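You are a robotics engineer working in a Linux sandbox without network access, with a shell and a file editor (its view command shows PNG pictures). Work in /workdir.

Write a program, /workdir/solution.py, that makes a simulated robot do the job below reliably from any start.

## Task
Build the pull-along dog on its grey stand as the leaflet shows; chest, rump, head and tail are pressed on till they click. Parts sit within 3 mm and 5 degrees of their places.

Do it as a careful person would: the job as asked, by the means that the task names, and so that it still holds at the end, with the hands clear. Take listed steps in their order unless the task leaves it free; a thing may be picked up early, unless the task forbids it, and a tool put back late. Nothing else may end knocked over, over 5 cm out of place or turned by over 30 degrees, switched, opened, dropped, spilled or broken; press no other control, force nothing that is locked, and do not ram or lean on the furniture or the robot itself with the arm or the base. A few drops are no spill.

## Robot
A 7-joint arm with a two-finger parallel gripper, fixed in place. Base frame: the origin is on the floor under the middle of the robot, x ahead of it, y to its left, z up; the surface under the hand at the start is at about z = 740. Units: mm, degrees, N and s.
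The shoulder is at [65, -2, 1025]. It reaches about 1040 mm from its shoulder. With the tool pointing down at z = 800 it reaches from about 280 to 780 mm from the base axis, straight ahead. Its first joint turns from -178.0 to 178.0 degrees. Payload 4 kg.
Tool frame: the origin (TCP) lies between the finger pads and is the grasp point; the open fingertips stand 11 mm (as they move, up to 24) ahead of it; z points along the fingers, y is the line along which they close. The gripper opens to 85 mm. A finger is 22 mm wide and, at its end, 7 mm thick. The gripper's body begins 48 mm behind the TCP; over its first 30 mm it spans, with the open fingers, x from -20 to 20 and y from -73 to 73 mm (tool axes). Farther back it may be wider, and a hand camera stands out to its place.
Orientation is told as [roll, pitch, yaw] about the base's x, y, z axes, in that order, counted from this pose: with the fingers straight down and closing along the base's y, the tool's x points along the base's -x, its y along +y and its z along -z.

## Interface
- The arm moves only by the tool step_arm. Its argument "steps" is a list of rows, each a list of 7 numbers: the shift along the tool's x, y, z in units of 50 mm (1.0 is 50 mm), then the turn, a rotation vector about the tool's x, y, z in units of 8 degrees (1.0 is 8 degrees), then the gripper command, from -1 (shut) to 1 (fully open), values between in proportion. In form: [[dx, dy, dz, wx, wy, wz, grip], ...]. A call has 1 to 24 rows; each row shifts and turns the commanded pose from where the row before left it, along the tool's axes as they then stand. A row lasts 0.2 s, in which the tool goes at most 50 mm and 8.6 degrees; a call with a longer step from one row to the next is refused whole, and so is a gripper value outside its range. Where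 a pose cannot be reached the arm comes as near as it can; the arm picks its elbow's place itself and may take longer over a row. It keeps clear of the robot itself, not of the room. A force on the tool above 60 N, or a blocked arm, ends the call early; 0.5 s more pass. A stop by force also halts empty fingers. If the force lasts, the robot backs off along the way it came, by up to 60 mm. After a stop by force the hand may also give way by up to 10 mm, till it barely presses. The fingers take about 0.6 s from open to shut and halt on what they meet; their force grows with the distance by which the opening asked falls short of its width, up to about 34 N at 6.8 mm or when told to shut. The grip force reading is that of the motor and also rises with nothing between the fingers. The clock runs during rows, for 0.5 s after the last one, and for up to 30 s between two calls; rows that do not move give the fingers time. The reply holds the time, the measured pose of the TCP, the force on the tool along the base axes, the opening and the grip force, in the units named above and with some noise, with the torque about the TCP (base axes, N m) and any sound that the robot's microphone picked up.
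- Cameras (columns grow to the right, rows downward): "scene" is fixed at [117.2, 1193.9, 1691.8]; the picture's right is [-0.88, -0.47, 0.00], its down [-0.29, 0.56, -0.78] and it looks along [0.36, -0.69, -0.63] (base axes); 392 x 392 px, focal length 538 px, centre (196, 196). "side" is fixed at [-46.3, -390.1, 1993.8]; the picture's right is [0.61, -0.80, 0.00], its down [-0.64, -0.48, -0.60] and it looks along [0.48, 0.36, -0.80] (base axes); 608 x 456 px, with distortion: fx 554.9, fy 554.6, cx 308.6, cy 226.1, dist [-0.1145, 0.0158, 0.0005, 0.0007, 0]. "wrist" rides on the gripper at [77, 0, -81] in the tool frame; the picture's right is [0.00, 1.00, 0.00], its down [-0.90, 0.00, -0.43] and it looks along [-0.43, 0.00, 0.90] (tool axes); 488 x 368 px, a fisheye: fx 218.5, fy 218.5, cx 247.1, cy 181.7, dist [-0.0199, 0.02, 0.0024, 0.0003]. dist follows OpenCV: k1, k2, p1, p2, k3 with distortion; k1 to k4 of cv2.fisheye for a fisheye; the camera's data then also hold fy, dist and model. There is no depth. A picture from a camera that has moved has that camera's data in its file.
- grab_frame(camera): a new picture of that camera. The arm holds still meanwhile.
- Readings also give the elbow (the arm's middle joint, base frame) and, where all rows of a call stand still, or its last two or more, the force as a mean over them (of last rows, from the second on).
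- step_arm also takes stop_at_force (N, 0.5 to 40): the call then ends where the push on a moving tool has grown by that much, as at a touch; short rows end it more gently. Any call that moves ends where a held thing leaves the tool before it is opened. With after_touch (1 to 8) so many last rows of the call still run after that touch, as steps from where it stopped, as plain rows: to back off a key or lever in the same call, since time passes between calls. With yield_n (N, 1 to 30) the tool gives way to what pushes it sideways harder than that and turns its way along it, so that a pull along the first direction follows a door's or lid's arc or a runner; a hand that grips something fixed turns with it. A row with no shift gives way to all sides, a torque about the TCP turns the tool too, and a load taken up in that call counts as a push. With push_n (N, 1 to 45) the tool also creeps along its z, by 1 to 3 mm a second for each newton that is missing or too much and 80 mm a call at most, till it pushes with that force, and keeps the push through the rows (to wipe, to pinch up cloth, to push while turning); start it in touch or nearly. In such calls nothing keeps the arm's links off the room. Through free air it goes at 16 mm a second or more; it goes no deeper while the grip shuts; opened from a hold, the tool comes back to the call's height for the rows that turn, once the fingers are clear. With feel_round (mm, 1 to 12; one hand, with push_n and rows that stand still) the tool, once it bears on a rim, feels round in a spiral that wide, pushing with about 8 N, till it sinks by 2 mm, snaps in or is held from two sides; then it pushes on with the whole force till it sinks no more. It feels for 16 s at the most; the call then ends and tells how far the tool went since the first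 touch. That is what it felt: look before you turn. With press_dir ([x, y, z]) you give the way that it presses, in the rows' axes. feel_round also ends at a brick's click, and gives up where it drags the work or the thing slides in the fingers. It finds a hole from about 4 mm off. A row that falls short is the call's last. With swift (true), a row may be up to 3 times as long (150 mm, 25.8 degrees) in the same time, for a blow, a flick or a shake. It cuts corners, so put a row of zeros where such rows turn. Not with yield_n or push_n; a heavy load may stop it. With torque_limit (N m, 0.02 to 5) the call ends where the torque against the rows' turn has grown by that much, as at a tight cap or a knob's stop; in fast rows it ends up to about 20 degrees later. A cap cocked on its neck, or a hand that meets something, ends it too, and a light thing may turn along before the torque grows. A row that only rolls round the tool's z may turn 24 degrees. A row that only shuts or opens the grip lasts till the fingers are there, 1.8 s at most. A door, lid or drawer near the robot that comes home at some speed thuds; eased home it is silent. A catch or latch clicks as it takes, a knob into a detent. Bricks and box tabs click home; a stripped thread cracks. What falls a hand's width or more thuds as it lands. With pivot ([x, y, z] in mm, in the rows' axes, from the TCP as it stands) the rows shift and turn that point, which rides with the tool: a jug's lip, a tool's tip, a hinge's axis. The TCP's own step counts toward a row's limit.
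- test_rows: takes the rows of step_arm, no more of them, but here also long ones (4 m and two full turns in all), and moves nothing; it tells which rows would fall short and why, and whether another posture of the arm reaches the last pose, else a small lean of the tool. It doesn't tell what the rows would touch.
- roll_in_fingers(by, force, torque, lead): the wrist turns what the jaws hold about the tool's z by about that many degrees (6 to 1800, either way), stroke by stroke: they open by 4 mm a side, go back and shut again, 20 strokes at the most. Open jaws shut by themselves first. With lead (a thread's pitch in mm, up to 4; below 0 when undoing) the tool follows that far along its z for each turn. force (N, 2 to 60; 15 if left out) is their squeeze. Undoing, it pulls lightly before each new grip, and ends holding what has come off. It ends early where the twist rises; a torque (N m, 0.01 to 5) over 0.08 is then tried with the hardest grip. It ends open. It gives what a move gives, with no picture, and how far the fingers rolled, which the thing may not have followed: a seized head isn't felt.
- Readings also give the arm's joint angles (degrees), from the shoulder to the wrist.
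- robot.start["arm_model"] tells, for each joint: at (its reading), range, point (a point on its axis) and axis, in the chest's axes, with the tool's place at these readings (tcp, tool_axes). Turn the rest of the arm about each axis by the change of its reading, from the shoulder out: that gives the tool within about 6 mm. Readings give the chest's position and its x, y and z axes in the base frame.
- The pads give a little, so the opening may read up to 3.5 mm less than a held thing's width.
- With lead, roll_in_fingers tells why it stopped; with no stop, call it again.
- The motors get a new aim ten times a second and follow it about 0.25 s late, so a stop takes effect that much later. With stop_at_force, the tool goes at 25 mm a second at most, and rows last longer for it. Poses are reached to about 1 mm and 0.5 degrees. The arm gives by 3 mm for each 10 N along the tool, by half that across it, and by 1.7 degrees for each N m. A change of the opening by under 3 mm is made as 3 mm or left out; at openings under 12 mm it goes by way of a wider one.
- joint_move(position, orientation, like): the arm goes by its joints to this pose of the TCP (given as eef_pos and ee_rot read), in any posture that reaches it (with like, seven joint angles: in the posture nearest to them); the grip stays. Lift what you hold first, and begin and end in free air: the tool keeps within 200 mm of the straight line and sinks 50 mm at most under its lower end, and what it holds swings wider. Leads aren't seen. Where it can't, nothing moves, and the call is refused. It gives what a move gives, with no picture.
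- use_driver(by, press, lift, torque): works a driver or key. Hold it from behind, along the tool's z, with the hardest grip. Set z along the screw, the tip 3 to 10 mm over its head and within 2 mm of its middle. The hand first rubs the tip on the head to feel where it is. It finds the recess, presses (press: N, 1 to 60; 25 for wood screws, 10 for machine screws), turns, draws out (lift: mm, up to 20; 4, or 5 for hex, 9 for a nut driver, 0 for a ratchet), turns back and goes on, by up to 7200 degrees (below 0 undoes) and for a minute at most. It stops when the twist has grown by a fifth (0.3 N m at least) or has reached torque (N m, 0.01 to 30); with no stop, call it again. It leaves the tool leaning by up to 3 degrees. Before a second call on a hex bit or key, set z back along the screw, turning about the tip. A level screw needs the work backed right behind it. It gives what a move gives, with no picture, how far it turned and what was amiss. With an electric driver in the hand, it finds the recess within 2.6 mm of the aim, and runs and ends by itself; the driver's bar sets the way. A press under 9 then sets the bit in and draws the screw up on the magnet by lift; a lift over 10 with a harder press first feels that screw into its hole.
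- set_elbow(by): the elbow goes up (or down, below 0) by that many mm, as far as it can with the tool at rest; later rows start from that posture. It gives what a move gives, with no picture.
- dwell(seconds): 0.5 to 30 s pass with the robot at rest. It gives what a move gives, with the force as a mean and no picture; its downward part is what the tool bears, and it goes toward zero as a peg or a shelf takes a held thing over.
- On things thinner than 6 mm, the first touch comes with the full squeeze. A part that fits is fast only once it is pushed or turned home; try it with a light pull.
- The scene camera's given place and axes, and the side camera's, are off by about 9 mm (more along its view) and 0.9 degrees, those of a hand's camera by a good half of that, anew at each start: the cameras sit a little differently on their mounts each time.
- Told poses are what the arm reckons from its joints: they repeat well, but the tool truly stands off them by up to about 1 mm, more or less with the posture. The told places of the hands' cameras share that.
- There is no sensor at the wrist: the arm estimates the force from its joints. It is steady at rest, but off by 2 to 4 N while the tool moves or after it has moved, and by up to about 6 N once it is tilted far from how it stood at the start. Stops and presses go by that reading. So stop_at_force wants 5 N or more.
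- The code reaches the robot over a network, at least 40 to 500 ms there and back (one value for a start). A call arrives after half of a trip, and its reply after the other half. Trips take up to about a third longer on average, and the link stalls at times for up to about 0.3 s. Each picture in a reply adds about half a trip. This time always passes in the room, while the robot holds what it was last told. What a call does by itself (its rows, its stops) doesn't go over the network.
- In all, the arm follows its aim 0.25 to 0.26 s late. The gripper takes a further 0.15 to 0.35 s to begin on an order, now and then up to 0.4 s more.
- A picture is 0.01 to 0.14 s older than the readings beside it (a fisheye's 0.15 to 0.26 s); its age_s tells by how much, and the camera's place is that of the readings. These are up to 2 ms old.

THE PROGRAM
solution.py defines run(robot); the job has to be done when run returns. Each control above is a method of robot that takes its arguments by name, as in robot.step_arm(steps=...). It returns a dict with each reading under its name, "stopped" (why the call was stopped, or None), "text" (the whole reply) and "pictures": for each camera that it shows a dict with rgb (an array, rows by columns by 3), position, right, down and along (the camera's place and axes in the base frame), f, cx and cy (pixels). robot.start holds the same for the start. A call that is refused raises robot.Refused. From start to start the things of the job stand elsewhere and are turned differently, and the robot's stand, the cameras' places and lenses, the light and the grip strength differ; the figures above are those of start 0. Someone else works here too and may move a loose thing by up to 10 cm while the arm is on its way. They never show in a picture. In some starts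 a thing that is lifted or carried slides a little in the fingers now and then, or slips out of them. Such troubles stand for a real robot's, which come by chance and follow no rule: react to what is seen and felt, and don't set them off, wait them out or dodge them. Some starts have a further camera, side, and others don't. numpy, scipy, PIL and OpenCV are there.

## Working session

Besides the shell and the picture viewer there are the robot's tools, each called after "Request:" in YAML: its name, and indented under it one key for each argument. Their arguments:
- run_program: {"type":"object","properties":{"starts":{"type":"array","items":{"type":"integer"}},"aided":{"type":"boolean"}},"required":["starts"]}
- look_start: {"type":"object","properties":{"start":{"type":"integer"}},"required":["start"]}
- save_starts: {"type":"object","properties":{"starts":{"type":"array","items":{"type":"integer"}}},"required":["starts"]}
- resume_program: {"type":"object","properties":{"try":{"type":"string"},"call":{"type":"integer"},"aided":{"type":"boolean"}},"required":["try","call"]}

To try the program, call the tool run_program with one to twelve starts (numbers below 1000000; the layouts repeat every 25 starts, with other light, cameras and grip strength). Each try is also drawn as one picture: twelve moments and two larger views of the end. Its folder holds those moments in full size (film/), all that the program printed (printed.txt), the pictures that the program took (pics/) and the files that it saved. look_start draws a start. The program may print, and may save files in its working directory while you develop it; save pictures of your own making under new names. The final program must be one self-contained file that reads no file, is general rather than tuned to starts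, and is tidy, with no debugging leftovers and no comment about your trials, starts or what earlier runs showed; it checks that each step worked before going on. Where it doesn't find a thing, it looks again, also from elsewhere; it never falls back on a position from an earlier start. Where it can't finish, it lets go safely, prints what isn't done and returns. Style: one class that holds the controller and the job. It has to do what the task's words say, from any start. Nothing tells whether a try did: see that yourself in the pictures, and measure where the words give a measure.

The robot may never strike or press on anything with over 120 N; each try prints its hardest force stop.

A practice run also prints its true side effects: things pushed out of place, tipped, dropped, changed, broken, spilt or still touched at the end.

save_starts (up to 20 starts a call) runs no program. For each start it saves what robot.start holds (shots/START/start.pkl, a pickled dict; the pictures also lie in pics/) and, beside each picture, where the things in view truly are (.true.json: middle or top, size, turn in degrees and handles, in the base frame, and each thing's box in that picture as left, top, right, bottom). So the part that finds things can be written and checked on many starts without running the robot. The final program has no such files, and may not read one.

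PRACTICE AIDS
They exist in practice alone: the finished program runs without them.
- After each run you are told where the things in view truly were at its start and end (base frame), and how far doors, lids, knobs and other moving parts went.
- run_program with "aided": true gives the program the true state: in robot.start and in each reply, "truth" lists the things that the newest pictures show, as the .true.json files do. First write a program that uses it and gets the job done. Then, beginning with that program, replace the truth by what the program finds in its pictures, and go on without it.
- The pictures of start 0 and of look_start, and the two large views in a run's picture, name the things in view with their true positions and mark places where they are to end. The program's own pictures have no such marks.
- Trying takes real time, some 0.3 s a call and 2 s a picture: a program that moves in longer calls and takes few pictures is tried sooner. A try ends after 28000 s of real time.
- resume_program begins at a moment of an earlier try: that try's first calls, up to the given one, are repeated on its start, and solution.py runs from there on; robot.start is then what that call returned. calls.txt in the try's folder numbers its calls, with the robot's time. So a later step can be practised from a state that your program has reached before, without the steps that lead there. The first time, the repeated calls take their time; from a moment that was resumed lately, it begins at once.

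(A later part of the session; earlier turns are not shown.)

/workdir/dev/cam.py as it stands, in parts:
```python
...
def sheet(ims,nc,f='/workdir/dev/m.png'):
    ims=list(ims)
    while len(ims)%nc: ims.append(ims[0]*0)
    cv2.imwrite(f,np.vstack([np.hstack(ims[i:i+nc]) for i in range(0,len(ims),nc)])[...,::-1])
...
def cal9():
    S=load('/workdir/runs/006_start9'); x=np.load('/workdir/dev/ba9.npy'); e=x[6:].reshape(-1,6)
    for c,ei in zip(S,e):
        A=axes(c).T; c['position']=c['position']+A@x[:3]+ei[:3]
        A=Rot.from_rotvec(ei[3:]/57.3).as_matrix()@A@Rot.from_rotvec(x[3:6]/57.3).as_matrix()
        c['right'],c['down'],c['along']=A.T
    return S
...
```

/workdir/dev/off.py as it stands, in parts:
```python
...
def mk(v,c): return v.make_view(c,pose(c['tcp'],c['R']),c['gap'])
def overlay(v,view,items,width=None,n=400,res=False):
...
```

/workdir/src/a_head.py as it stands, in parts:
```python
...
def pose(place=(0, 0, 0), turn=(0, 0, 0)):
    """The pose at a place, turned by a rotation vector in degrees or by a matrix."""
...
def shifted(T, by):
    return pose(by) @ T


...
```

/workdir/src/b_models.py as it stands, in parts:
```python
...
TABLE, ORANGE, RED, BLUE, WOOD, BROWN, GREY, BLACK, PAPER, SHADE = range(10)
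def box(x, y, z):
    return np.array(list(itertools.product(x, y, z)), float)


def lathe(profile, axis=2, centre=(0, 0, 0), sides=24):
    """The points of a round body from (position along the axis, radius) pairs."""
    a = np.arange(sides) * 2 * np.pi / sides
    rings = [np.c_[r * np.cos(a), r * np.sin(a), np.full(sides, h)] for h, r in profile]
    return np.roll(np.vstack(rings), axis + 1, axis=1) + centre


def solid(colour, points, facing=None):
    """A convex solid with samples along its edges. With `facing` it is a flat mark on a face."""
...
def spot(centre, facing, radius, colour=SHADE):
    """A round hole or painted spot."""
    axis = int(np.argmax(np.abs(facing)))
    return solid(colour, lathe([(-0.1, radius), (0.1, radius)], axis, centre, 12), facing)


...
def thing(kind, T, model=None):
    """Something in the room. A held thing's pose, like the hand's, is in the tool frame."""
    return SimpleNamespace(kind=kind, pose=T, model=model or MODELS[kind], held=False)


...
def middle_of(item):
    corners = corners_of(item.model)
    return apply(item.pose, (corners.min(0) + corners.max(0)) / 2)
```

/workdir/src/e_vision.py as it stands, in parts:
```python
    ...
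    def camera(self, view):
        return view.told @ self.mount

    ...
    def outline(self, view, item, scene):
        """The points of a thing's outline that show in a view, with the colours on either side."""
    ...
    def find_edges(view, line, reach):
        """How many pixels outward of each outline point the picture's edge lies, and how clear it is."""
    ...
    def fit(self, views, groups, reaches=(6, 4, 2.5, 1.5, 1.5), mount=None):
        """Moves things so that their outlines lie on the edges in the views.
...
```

View /workdir/dev/m.png

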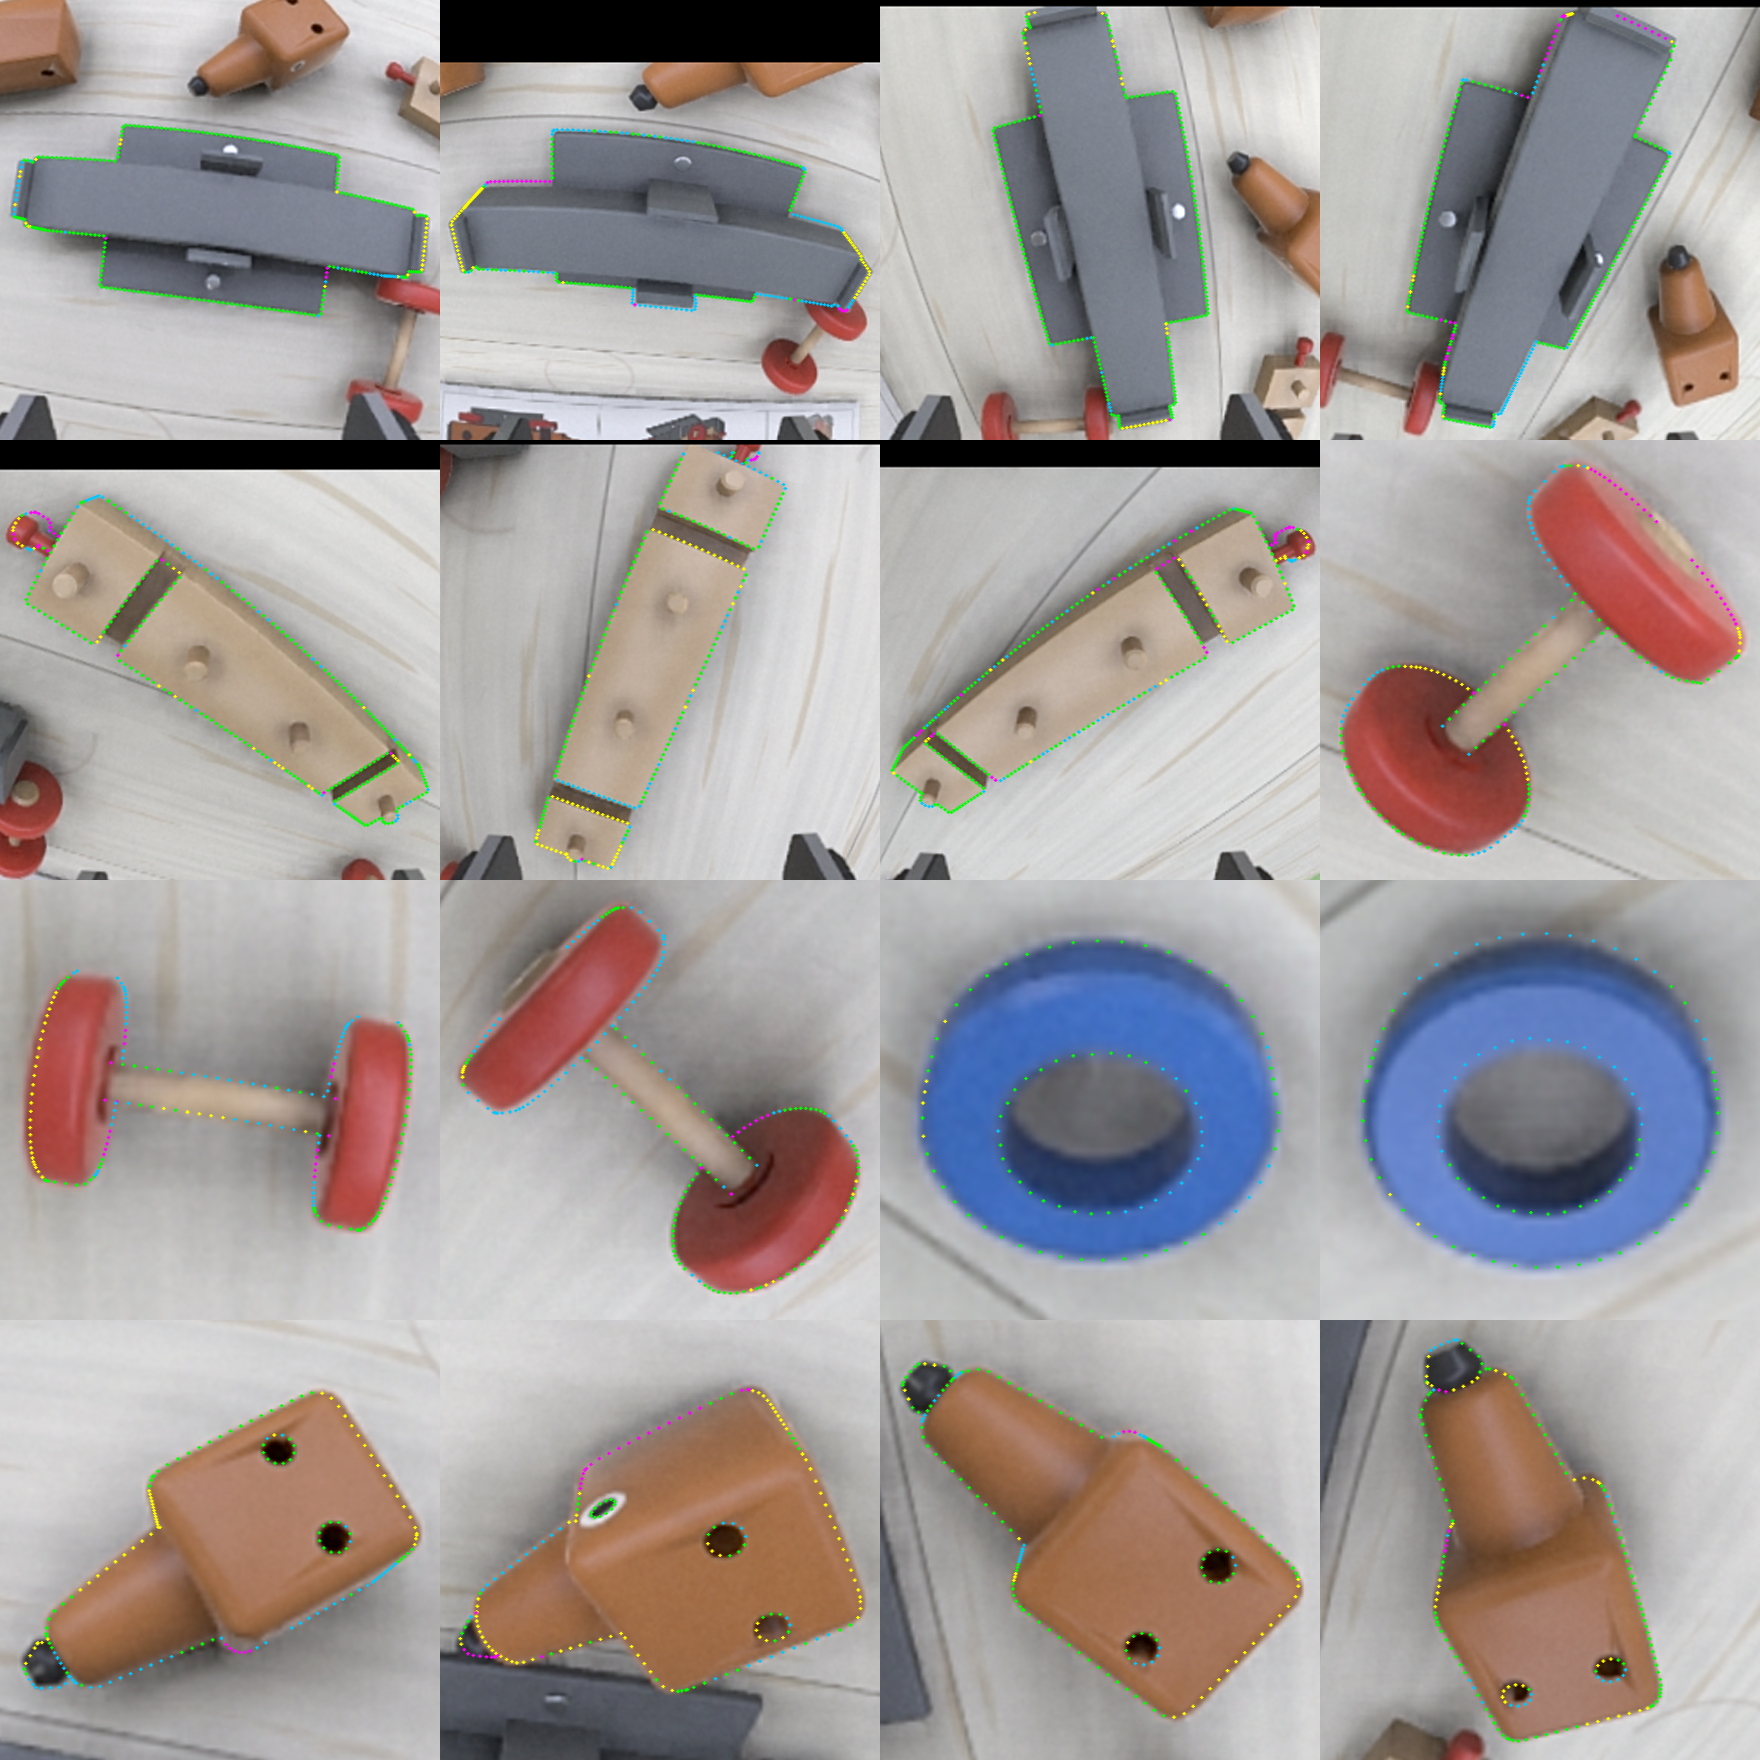

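```bash
cd /workdir; cat > dev/pfit.py <<'E'
exec(open('/workdir/dev/off.py').read())
from scipy.spatial import cKDTree
def pfit(v,sets,build,P0,iters=7,sig=2.0,vs=(.3,.04),ps=FREE):
    """sets: list of (v,item,views)"""
    names=list(P0);x0=np.array([P0[n] for n in names],float);x=x0.copy()
    nv=sum(len(s[2]) for s in sets);N=len(x)+6*len(sets)+6*nv
    acc=np.zeros(N);sp=np.r_[np.full(len(x),sig),np.tile(ps,len(sets)),np.tile([vs[0]]*3+[vs[1]]*3,nv)]
    for k in range(iters):
        base=build(SimpleNamespace(**dict(zip(names,x))));pert=[build(SimpleNamespace(**dict(zip(names,x+0.3*np.eye(len(x))[j])))) for j in range(len(x))]
        A=[];B=[];W=[];vi=0
        for si,(v,it,views) in enumerate(sets):
          sc=v.all if any(it is o for o in v.all) else v.all+[it]
          for w in views:
            it.model=base;scene=sc+([w.hand] if not it.held else []);L=v.outline(w,it,scene)
            if len(L.points)==0: vi+=1; continue
            o,cl=v.find_edges(w,L,3 if k<2 else 1.5)
            J=np.zeros((len(o),N))
            for j in range(len(x)):
                it.model=pert[j];M=v.outline(w,it,scene)
                d,n=cKDTree(np.c_[M.pixels,4*M.normal]).query(np.c_[L.pixels,4*L.normal])
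                dd=((M.pixels[n]-L.pixels)*(L.normal+M.normal[n])/2).sum(1)/0.3
                J[:,j]=np.where((d<4)&(np.abs(dd)<4),dd,0)
            it.model=base;c=middle_of(it);eye=v.camera(w);a=len(x)+6*si;b=len(x)+6*len(sets)+6*vi;vi+=1
            if not it.held:
              J[:,a:a+3]=L.slope;J[:,a+3:a+6]=np.radians(np.cross(L.points-c,L.slope))
            J[:,b:b+3]=-L.slope@eye[:3,:3];J[:,b+3:b+6]=-np.radians(np.cross(L.points-eye[:3,3],L.slope)@eye[:3,:3])
            A.append(J);B.append(o);W.append(cl)
        A,B,W=map(np.concatenate,(A,B,W));s=np.zeros(N)
        for sc in (1.5,1,.7,.7):
            w=W/(1+((B-A@s)/sc)**2)**2/0.7**2
            H=A.T@(A*w[:,None])+np.diag(sp**-2.);s=np.linalg.solve(H,A.T@(w*B)-acc/sp**2)
        acc+=s;x+=s[:len(x)];vi=0
        for si,(v,it,views) in enumerate(sets):
            c=middle_of(it);a=len(x)+6*si
            if not it.held: it.pose=pose(c+s[a:a+3],s[a+3:a+6])@shifted(it.pose,-c)
            for w in views:
                b=len(x)+6*len(sets)+6*vi;vi+=1;w.told=w.told@pose(s[b:b+3],s[b+3:b+6])
    sd=np.sqrt(np.diag(np.linalg.inv(H)))
    for _,it,_ in sets: it.model=build(SimpleNamespace(**dict(zip(names,x))))
    print(sets[0][1].kind,' '.join(f'{n}={a:.2f}({b:.1f})' for n,a,b in zip(names,x,sd)),'res',np.median(np.abs(B-A@s)).round(2),sets[0][1].pose[:3,3])
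both=(-1,1)
def stand(p): return [solid(GREY, box((-p.bx, p.bx), (-p.by, p.by), (0, p.bz))),solid(GREY, box((-p.l, p.l), (-p.w, p.w), (0, p.h)))]+[solid(GREY, np.r_[box((p.l*s, p.l2*s), (-p.lw, p.lw), (0, p.h)),box((p.l3*s-2*s,p.l3*s),(-p.lw,p.lw),(p.lh,p.lh))]) for s in both]+[solid(GREY, box((-p.tx, p.tx), (21*s, p.ty*s), (4, p.th))) for s in both]
def chassis(p): return [solid(WOOD, box((-p.l, p.l), (-p.w, p.w), (0, p.h))),solid(RED, lathe([(95, p.r1), (104, p.r1)], 0, (0, 0, p.kz), 12)),solid(RED, lathe([(p.k0, 3.), (p.k0+2, p.r2), (p.k1-2, p.r2), (p.k1, 3.)], 0, (0, 0, p.kz), 12))]+[solid(WOOD, lathe([(18, 4), (p.ph, 4)], 2, (x, 0, 0), 12)) for x in (83, 33, -17, -83)]+[solid(SHADE, box((p.sx*s-p.sw,p.sx*s+p.sw), (-19.5, 19.5), (p.h-.1, p.h+.1)), Z) for s in both]
def wheels(p): return [solid(WOOD, lathe([(-24, p.a), (24, p.a)], 1, sides=12))]+[solid(RED, lathe([(p.i*s, p.r-p.c), ((p.i+p.c)*s, p.r), ((p.o-p.c)*s, p.r), (p.o*s, p.r-p.c)], 1)) for s in both]
def collar(p): return [solid(BLUE, lathe([(0, p.r-p.c), (p.c, p.r), (p.h-p.c, p.r), (p.h, p.r-p.c)]))]+[spot((0,0,p.h),Z,p.i)]
def head(p):
    ball=lathe([(p.r*np.sin(a), max(p.r*np.cos(a), 0.01)) for a in np.radians(range(-90, 91, 30))],sides=12)
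    sk=(box((-p.l+p.r,p.l-p.r), (-p.w+p.r, p.w-p.r), (p.r, p.h-p.r))[:, None] + ball).reshape(-1, 3)
    return [solid(ORANGE, sk),solid(ORANGE, lathe([(21, p.s0), (p.sl-3, p.s1), (p.sl, p.s1-3)], 0, (0, 0, p.sz), 16)),solid(BLACK, lathe([(p.sl, 4), (59, p.nr), (p.nl, 3)], 0, (0, 0, p.nz), 12))]+[spot((p.hx, p.hy*s, p.h), Z, p.hr) for s in both]+[spot((p.ex, p.w*s, p.ez), s*Y, 2.5) for s in both]
def blk(p,end):
    a=np.radians(np.linspace(0,90,7));side=np.r_[[(-p.l,0),(-p.l,p.h),(p.l,0)],np.c_[p.l-p.r+p.r*np.cos(a),p.h-p.r+p.r*np.sin(a)]]
    return np.array([(end*x,y,z) for x,z in side for y in (-p.w,p.w)])
def chest(p): return [solid(ORANGE,blk(p,1)),solid(WOOD,box((p.nx-p.nw,p.nx+p.nw),(-p.nw,p.nw),(44,p.nh)))]+[spot((x,0,0),-Z,4.3) for x in (p.h1,p.h2)]
def rump(p): return [solid(ORANGE,blk(p,-1)),spot((p.hx,0,p.h),Z,p.hr),spot((p.ax,-20,p.az),-Y,p.ar),spot((p.bx,-20,p.bz),-Y,p.br)]
def tail(p): return [solid(BROWN, lathe([(0, p.r0), (p.h0, p.r0), (p.h0+1, 4.5)], sides=16)),solid(BROWN, lathe([(p.h0, p.r1), (p.h1, p.r2)], sides=12)),solid(BROWN, lathe([(p.h1, p.r3-p.c), (p.h1+p.c, p.r3), (p.h2-p.c, p.r3), (p.h2, p.r3-p.c)], sides=16))]
def ear(p):
    flap=[(p.w0,p.h),(p.w1,p.z1),(p.w2,p.z2),(p.w3,p.z3)]
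    return [solid(BROWN, box((-p.tw, p.tw), (p.ti, p.fi), (0, p.h))),solid(BROWN, np.array([(s*x, y, z) for x, z in flap for s in both for y in (p.fi, 15.5)])),solid(WOOD, lathe([(p.pz, p.pr), (0, p.pr)],2,(0,p.py,0), sides=12))]
D=dict(stand=(stand,dict(bx=60,by=45,bz=4,l=96,w=17.5,h=30,l2=100,l3=102,lw=14,lh=37,tx=15,ty=25,th=40)),chassis=(chassis,dict(l=95,w=20,h=18,r1=3,r2=6,kz=10,k0=103,k1=113,ph=30,sx=60,sw=4.5)),wheels=(wheels,dict(a=4,i=24,o=34,r=22,c=2)),collar=(collar,dict(r=19,c=1,h=10,i=11)),
 head=(head,dict(r=5,l=22,w=20,h=42,s0=14.5,s1=10,sl=56,sz=16,nz=16,nr=6,nl=64.5,hx=-4.5,hy=10.5,hr=3.25,ex=13.5,ez=30)),chest=(chest,dict(l=47,w=20,h=44,r=12,nx=20,nw=7,nh=70,h1=35,h2=-15)),rump=(rump,dict(l=47,w=20,h=44,r=20,hx=-18,hr=4.3,ax=0,az=20,ar=13,bx=25,bz=27,br=7)),
 tail=(tail,dict(r0=7,h0=7,r1=4.5,r2=3.5,h1=38,r3=9,c=3,h2=54)),ear=(ear,dict(w0=9,h=8,w1=13,z1=-22,w2=8,z2=-33,w3=1,z3=-36,tw=9,ti=-6.5,fi=10.5,pz=-11,pr=2.8,py=0)))
if __name__=='__main__':
  S=cal9(); v=V(); v.mount=np.eye(4)
  T=eval(open('/workdir/runs/004_start9/printed.txt').readline())
  v.all=[x for x in map(truth_pose,T) if x]+[thing('stand',pose((599,95,740),90*Z))]
  ims=[]
  for tag,k,idx in (('stand',11,(1,5)),('chassis',0,(7,)),('wheel',2,(13,)),('collar',3,(19,)),('head',8,(25,)),('chest',6,(31,35)),('rump',7,(37,)),('tail',9,(43,)),('ear',5,(48,53))):
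    W={i:mk(v,c) for i,c in enumerate(S) if c['tag']==tag and i not in(12,18,4,10,16,22,28,34,46,52)}
    it=v.all[k];v.fit(list(W.values()),[([it],FREE)])
    pfit(v,[(v,it,list(W.values()))],*D[it.kind],ps=np.array([5,5,.3,.3,.3,5]) if tag!='ear' else FREE)
    ims+=[overlay(v,W[i],[it],n=400) for i in idx]
  sheet(ims,4)
E
time python3 dev/pfit.py
```

```text
stand bx=60.10(0.1) by=45.05(0.1) bz=3.59(0.4) l=97.58(0.3) w=17.69(0.1) h=28.25(0.4) l2=99.82(0.4) l3=102.22(0.3) lw=14.19(0.1) lh=35.87(0.4) tx=13.91(0.2) ty=24.77(1.1) th=38.66(1.2) res 0.13 [599.48  95.23 740.98]
chassis l=94.96(0.2) w=19.88(0.1) h=17.82(0.3) r1=2.84(0.1) r2=5.26(0.1) kz=13.23(0.3) k0=104.34(0.2) k1=113.39(0.2) ph=29.38(0.4) sx=60.15(0.1) sw=4.55(0.0) res 0.15 [522.75 289.31 740.1 ]
wheels a=3.96(0.1) i=23.65(0.1) o=34.17(0.1) r=21.51(0.1) c=1.07(0.1) res 0.25 [648.88 420.94 763.04]
collar r=19.02(0.1) c=1.12(0.2) h=9.91(0.3) i=10.61(0.1) res 0.13 [517.17 545.51 740.24]
head r=4.85(0.2) l=22.79(0.1) w=19.82(0.1) h=41.87(0.4) s0=14.56(0.1) s1=9.86(0.1) sl=55.85(0.2) sz=17.17(0.4) nz=18.57(0.5) nr=6.06(0.1) nl=64.07(0.2) hx=-3.94(0.1) hy=10.50(0.1) hr=3.20(0.1) ex=13.52(0.2) ez=29.46(0.5) res 0.17 [494.86 119.09 740.67]
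chest l=46.89(0.1) w=19.36(0.2) h=43.58(0.1) r=10.70(0.3) nx=20.35(0.1) nw=6.78(0.1) nh=70.22(0.2) h1=35.00(2.0) h2=-15.00(2.0) res 0.17 [534.16 -43.73 759.69]
rump l=46.75(0.1) w=19.70(0.1) h=44.08(0.3) r=19.82(0.5) hx=-18.02(0.1) hr=4.24(0.1) ax=-0.42(0.2) az=21.06(0.4) ar=14.06(0.1) bx=24.40(0.2) bz=29.00(0.4) br=6.99(0.1) res 0.25 [ 404.8  -250.82  739.17]
tail r0=6.77(0.1) h0=4.97(0.7) r1=4.73(0.2) r2=3.18(0.3) h1=39.08(1.0) r3=8.73(0.1) c=3.41(0.9) h2=54.76(0.9) res 0.12 [ 609.6  -366.44  790.58]
ear w0=8.92(0.1) h=7.07(0.4) w1=13.21(0.1) z1=-25.33(0.5) w2=7.84(0.6) z2=-32.66(0.7) w3=2.47(0.5) z3=-36.22(0.5) tw=8.56(0.1) ti=-5.67(0.4) fi=10.85(0.4) pz=-11.00(2.0) pr=2.80(2.0) py=0.00(2.0) res 0.13 [ 712.58 -184.27  748.86]
real	0m39.507s
user	0m42.705s
sys	0m0.408s
```

View /workdir/dev/m.png

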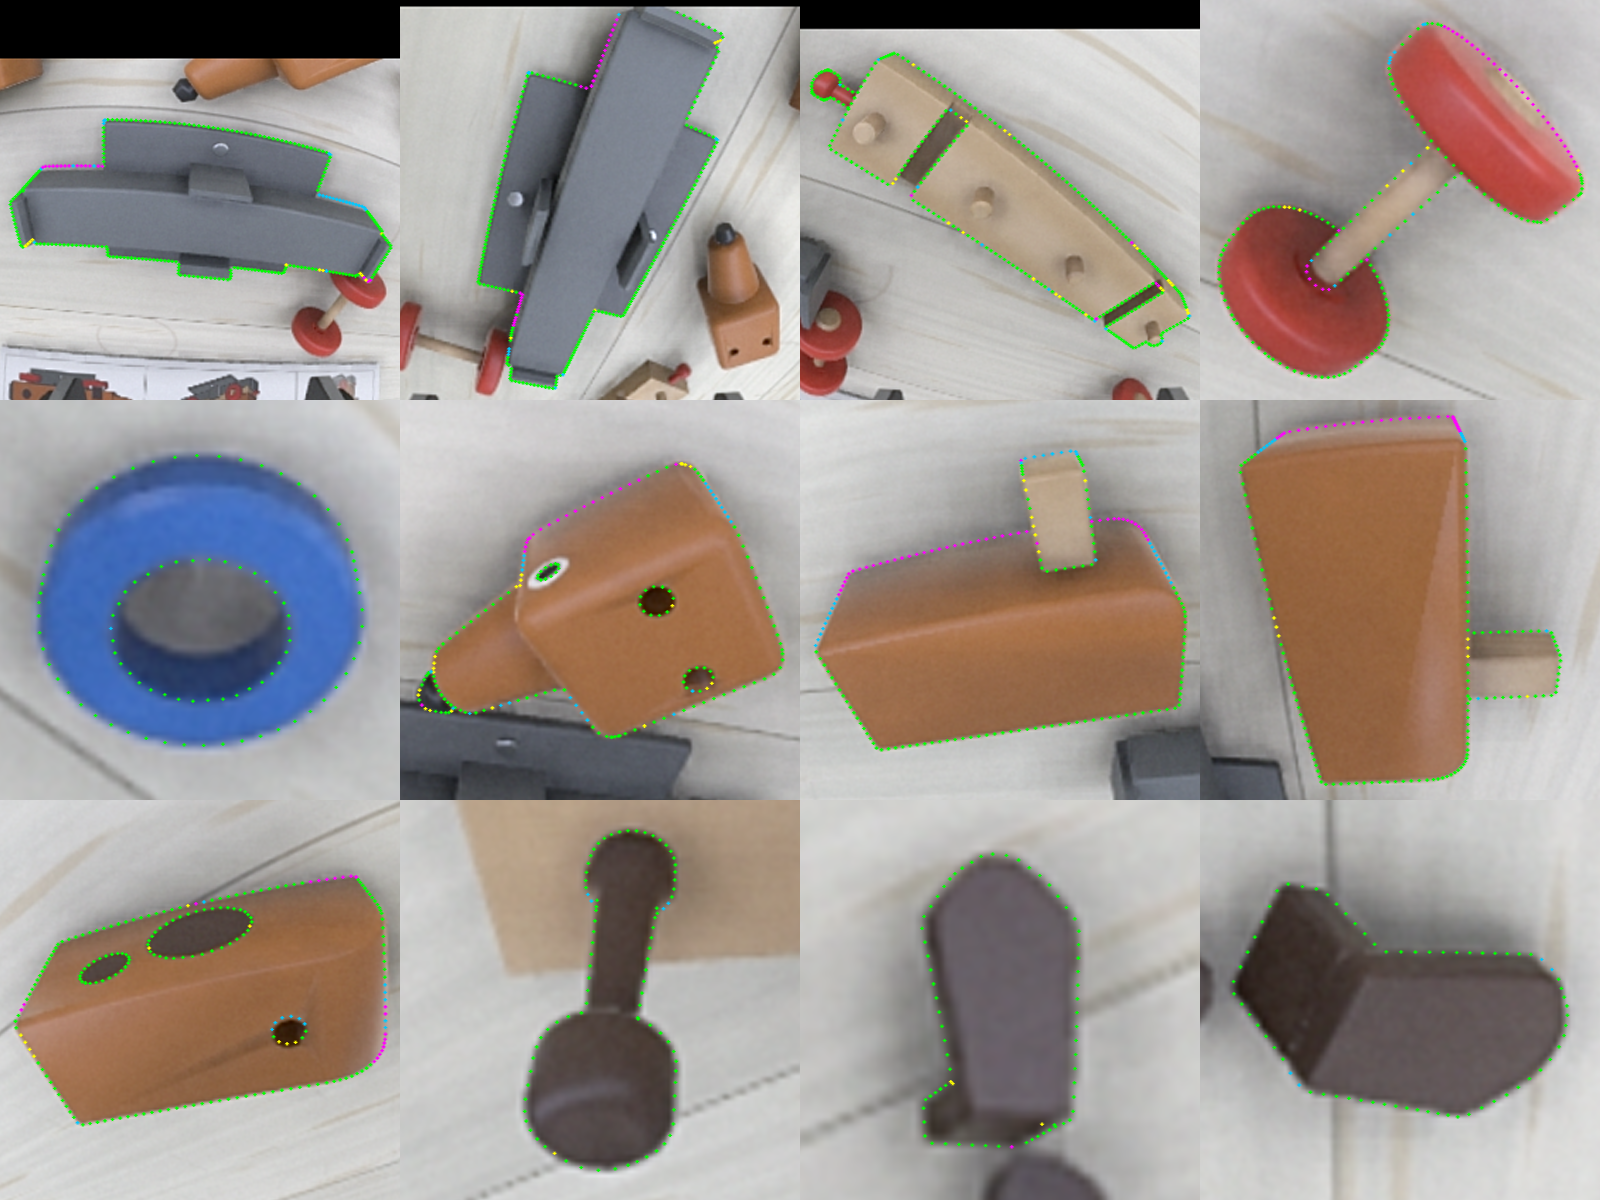

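```bash
cd /workdir && ls -la . src dev runs && wc -l src/*.py dev/*.py
```

```text
.:
total 40
drwxr-xr-x  8 agent agent 4096 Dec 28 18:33 .
drwxr-xr-x 22 root  root  4096 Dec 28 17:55 ..
drwxr-xr-x  2 agent agent 4096 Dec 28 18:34 dev
drwxr-xr-x  2 agent agent 4096 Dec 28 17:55 pics
drwxr-xr-x 11 agent agent 4096 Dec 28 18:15 runs
drwxr-xr-x 42 agent agent 4096 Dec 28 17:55 shots
-rw-r--r--  1 agent agent 3783 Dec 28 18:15 solution.py
drwxr-xr-x  2 agent agent 4096 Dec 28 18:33 src
drwxr-xr-x  3 agent agent 4096 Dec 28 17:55 start0

dev:
total 3592
drwxr-xr-x 2 agent agent    4096 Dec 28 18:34 .
drwxr-xr-x 8 agent agent    4096 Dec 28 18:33 ..
-rw-r--r-- 1 agent agent    2206 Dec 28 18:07 ba.py
-rw-r--r-- 1 agent agent    3968 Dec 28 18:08 ba9.npy
-rw-r--r-- 1 agent agent    1564 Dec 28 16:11 base.py
-rw-r--r-- 1 agent agent    3105 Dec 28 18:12 cam.py
-rw-r--r-- 1 agent agent    1294 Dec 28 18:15 cik.py
-rw-r--r-- 1 agent agent     546 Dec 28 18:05 closeups.py
-rw-r--r-- 1 agent agent    1277 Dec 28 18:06 kin.py
-rw-r--r-- 1 agent agent 1926380 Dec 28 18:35 m.png
-rw-r--r-- 1 agent agent 1682936 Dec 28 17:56 m2.png
-rw-r--r-- 1 agent agent     484 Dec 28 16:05 mont.py
-rw-r--r-- 1 agent agent    2100 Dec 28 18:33 off.py
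-rw-r--r-- 1 agent agent    6668 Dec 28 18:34 pfit.py
-rw-r--r-- 1 agent agent     684 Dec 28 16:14 sheet.py
-rw-r--r-- 1 agent agent     847 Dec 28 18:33 t1.py
-rw-r--r-- 1 agent agent     677 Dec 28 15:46 tab.py

runs:
total 44
drwxr-xr-x 11 agent agent 4096 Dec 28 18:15 .
drwxr-xr-x  8 agent agent 4096 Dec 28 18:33 ..
drwxr-xr-x  3 agent agent 4096 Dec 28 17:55 002_start1
drwxr-xr-x  2 agent agent 4096 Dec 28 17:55 004_start9
drwxr-xr-x  2 agent agent 4096 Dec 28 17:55 005_start9
drwxr-xr-x  4 agent agent 4096 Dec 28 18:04 006_start9
drwxr-xr-x  4 agent agent 4096 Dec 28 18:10 007_start9
drwxr-xr-x  4 agent agent 4096 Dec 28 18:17 008_start10
drwxr-xr-x  4 agent agent 4096 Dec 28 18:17 008_start14
drwxr-xr-x  4 agent agent 4096 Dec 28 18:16 008_start15
drwxr-xr-x  4 agent agent 4096 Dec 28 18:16 008_start19

src:
total 36
drwxr-xr-x 2 agent agent 4096 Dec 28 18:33 .
drwxr-xr-x 8 agent agent 4096 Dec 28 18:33 ..
-rw-r--r-- 1 agent agent 2246 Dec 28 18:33 a_head.py
-rw-r--r-- 1 agent agent 8141 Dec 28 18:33 b_models.py
-rw-r--r-- 1 agent agent 2396 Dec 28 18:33 c_camera.py
-rw-r--r-- 1 agent agent 9857 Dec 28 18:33 e_vision.py
   78 src/a_head.py
  161 src/b_models.py
   55 src/c_camera.py
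  158 src/e_vision.py
   38 dev/ba.py
   34 dev/base.py
   60 dev/cam.py
   22 dev/cik.py
    9 dev/closeups.py
   27 dev/kin.py
   10 dev/mont.py
   31 dev/off.py
   72 dev/pfit.py
   14 dev/sheet.py
   11 dev/t1.py
   11 dev/tab.py
  791 total
```

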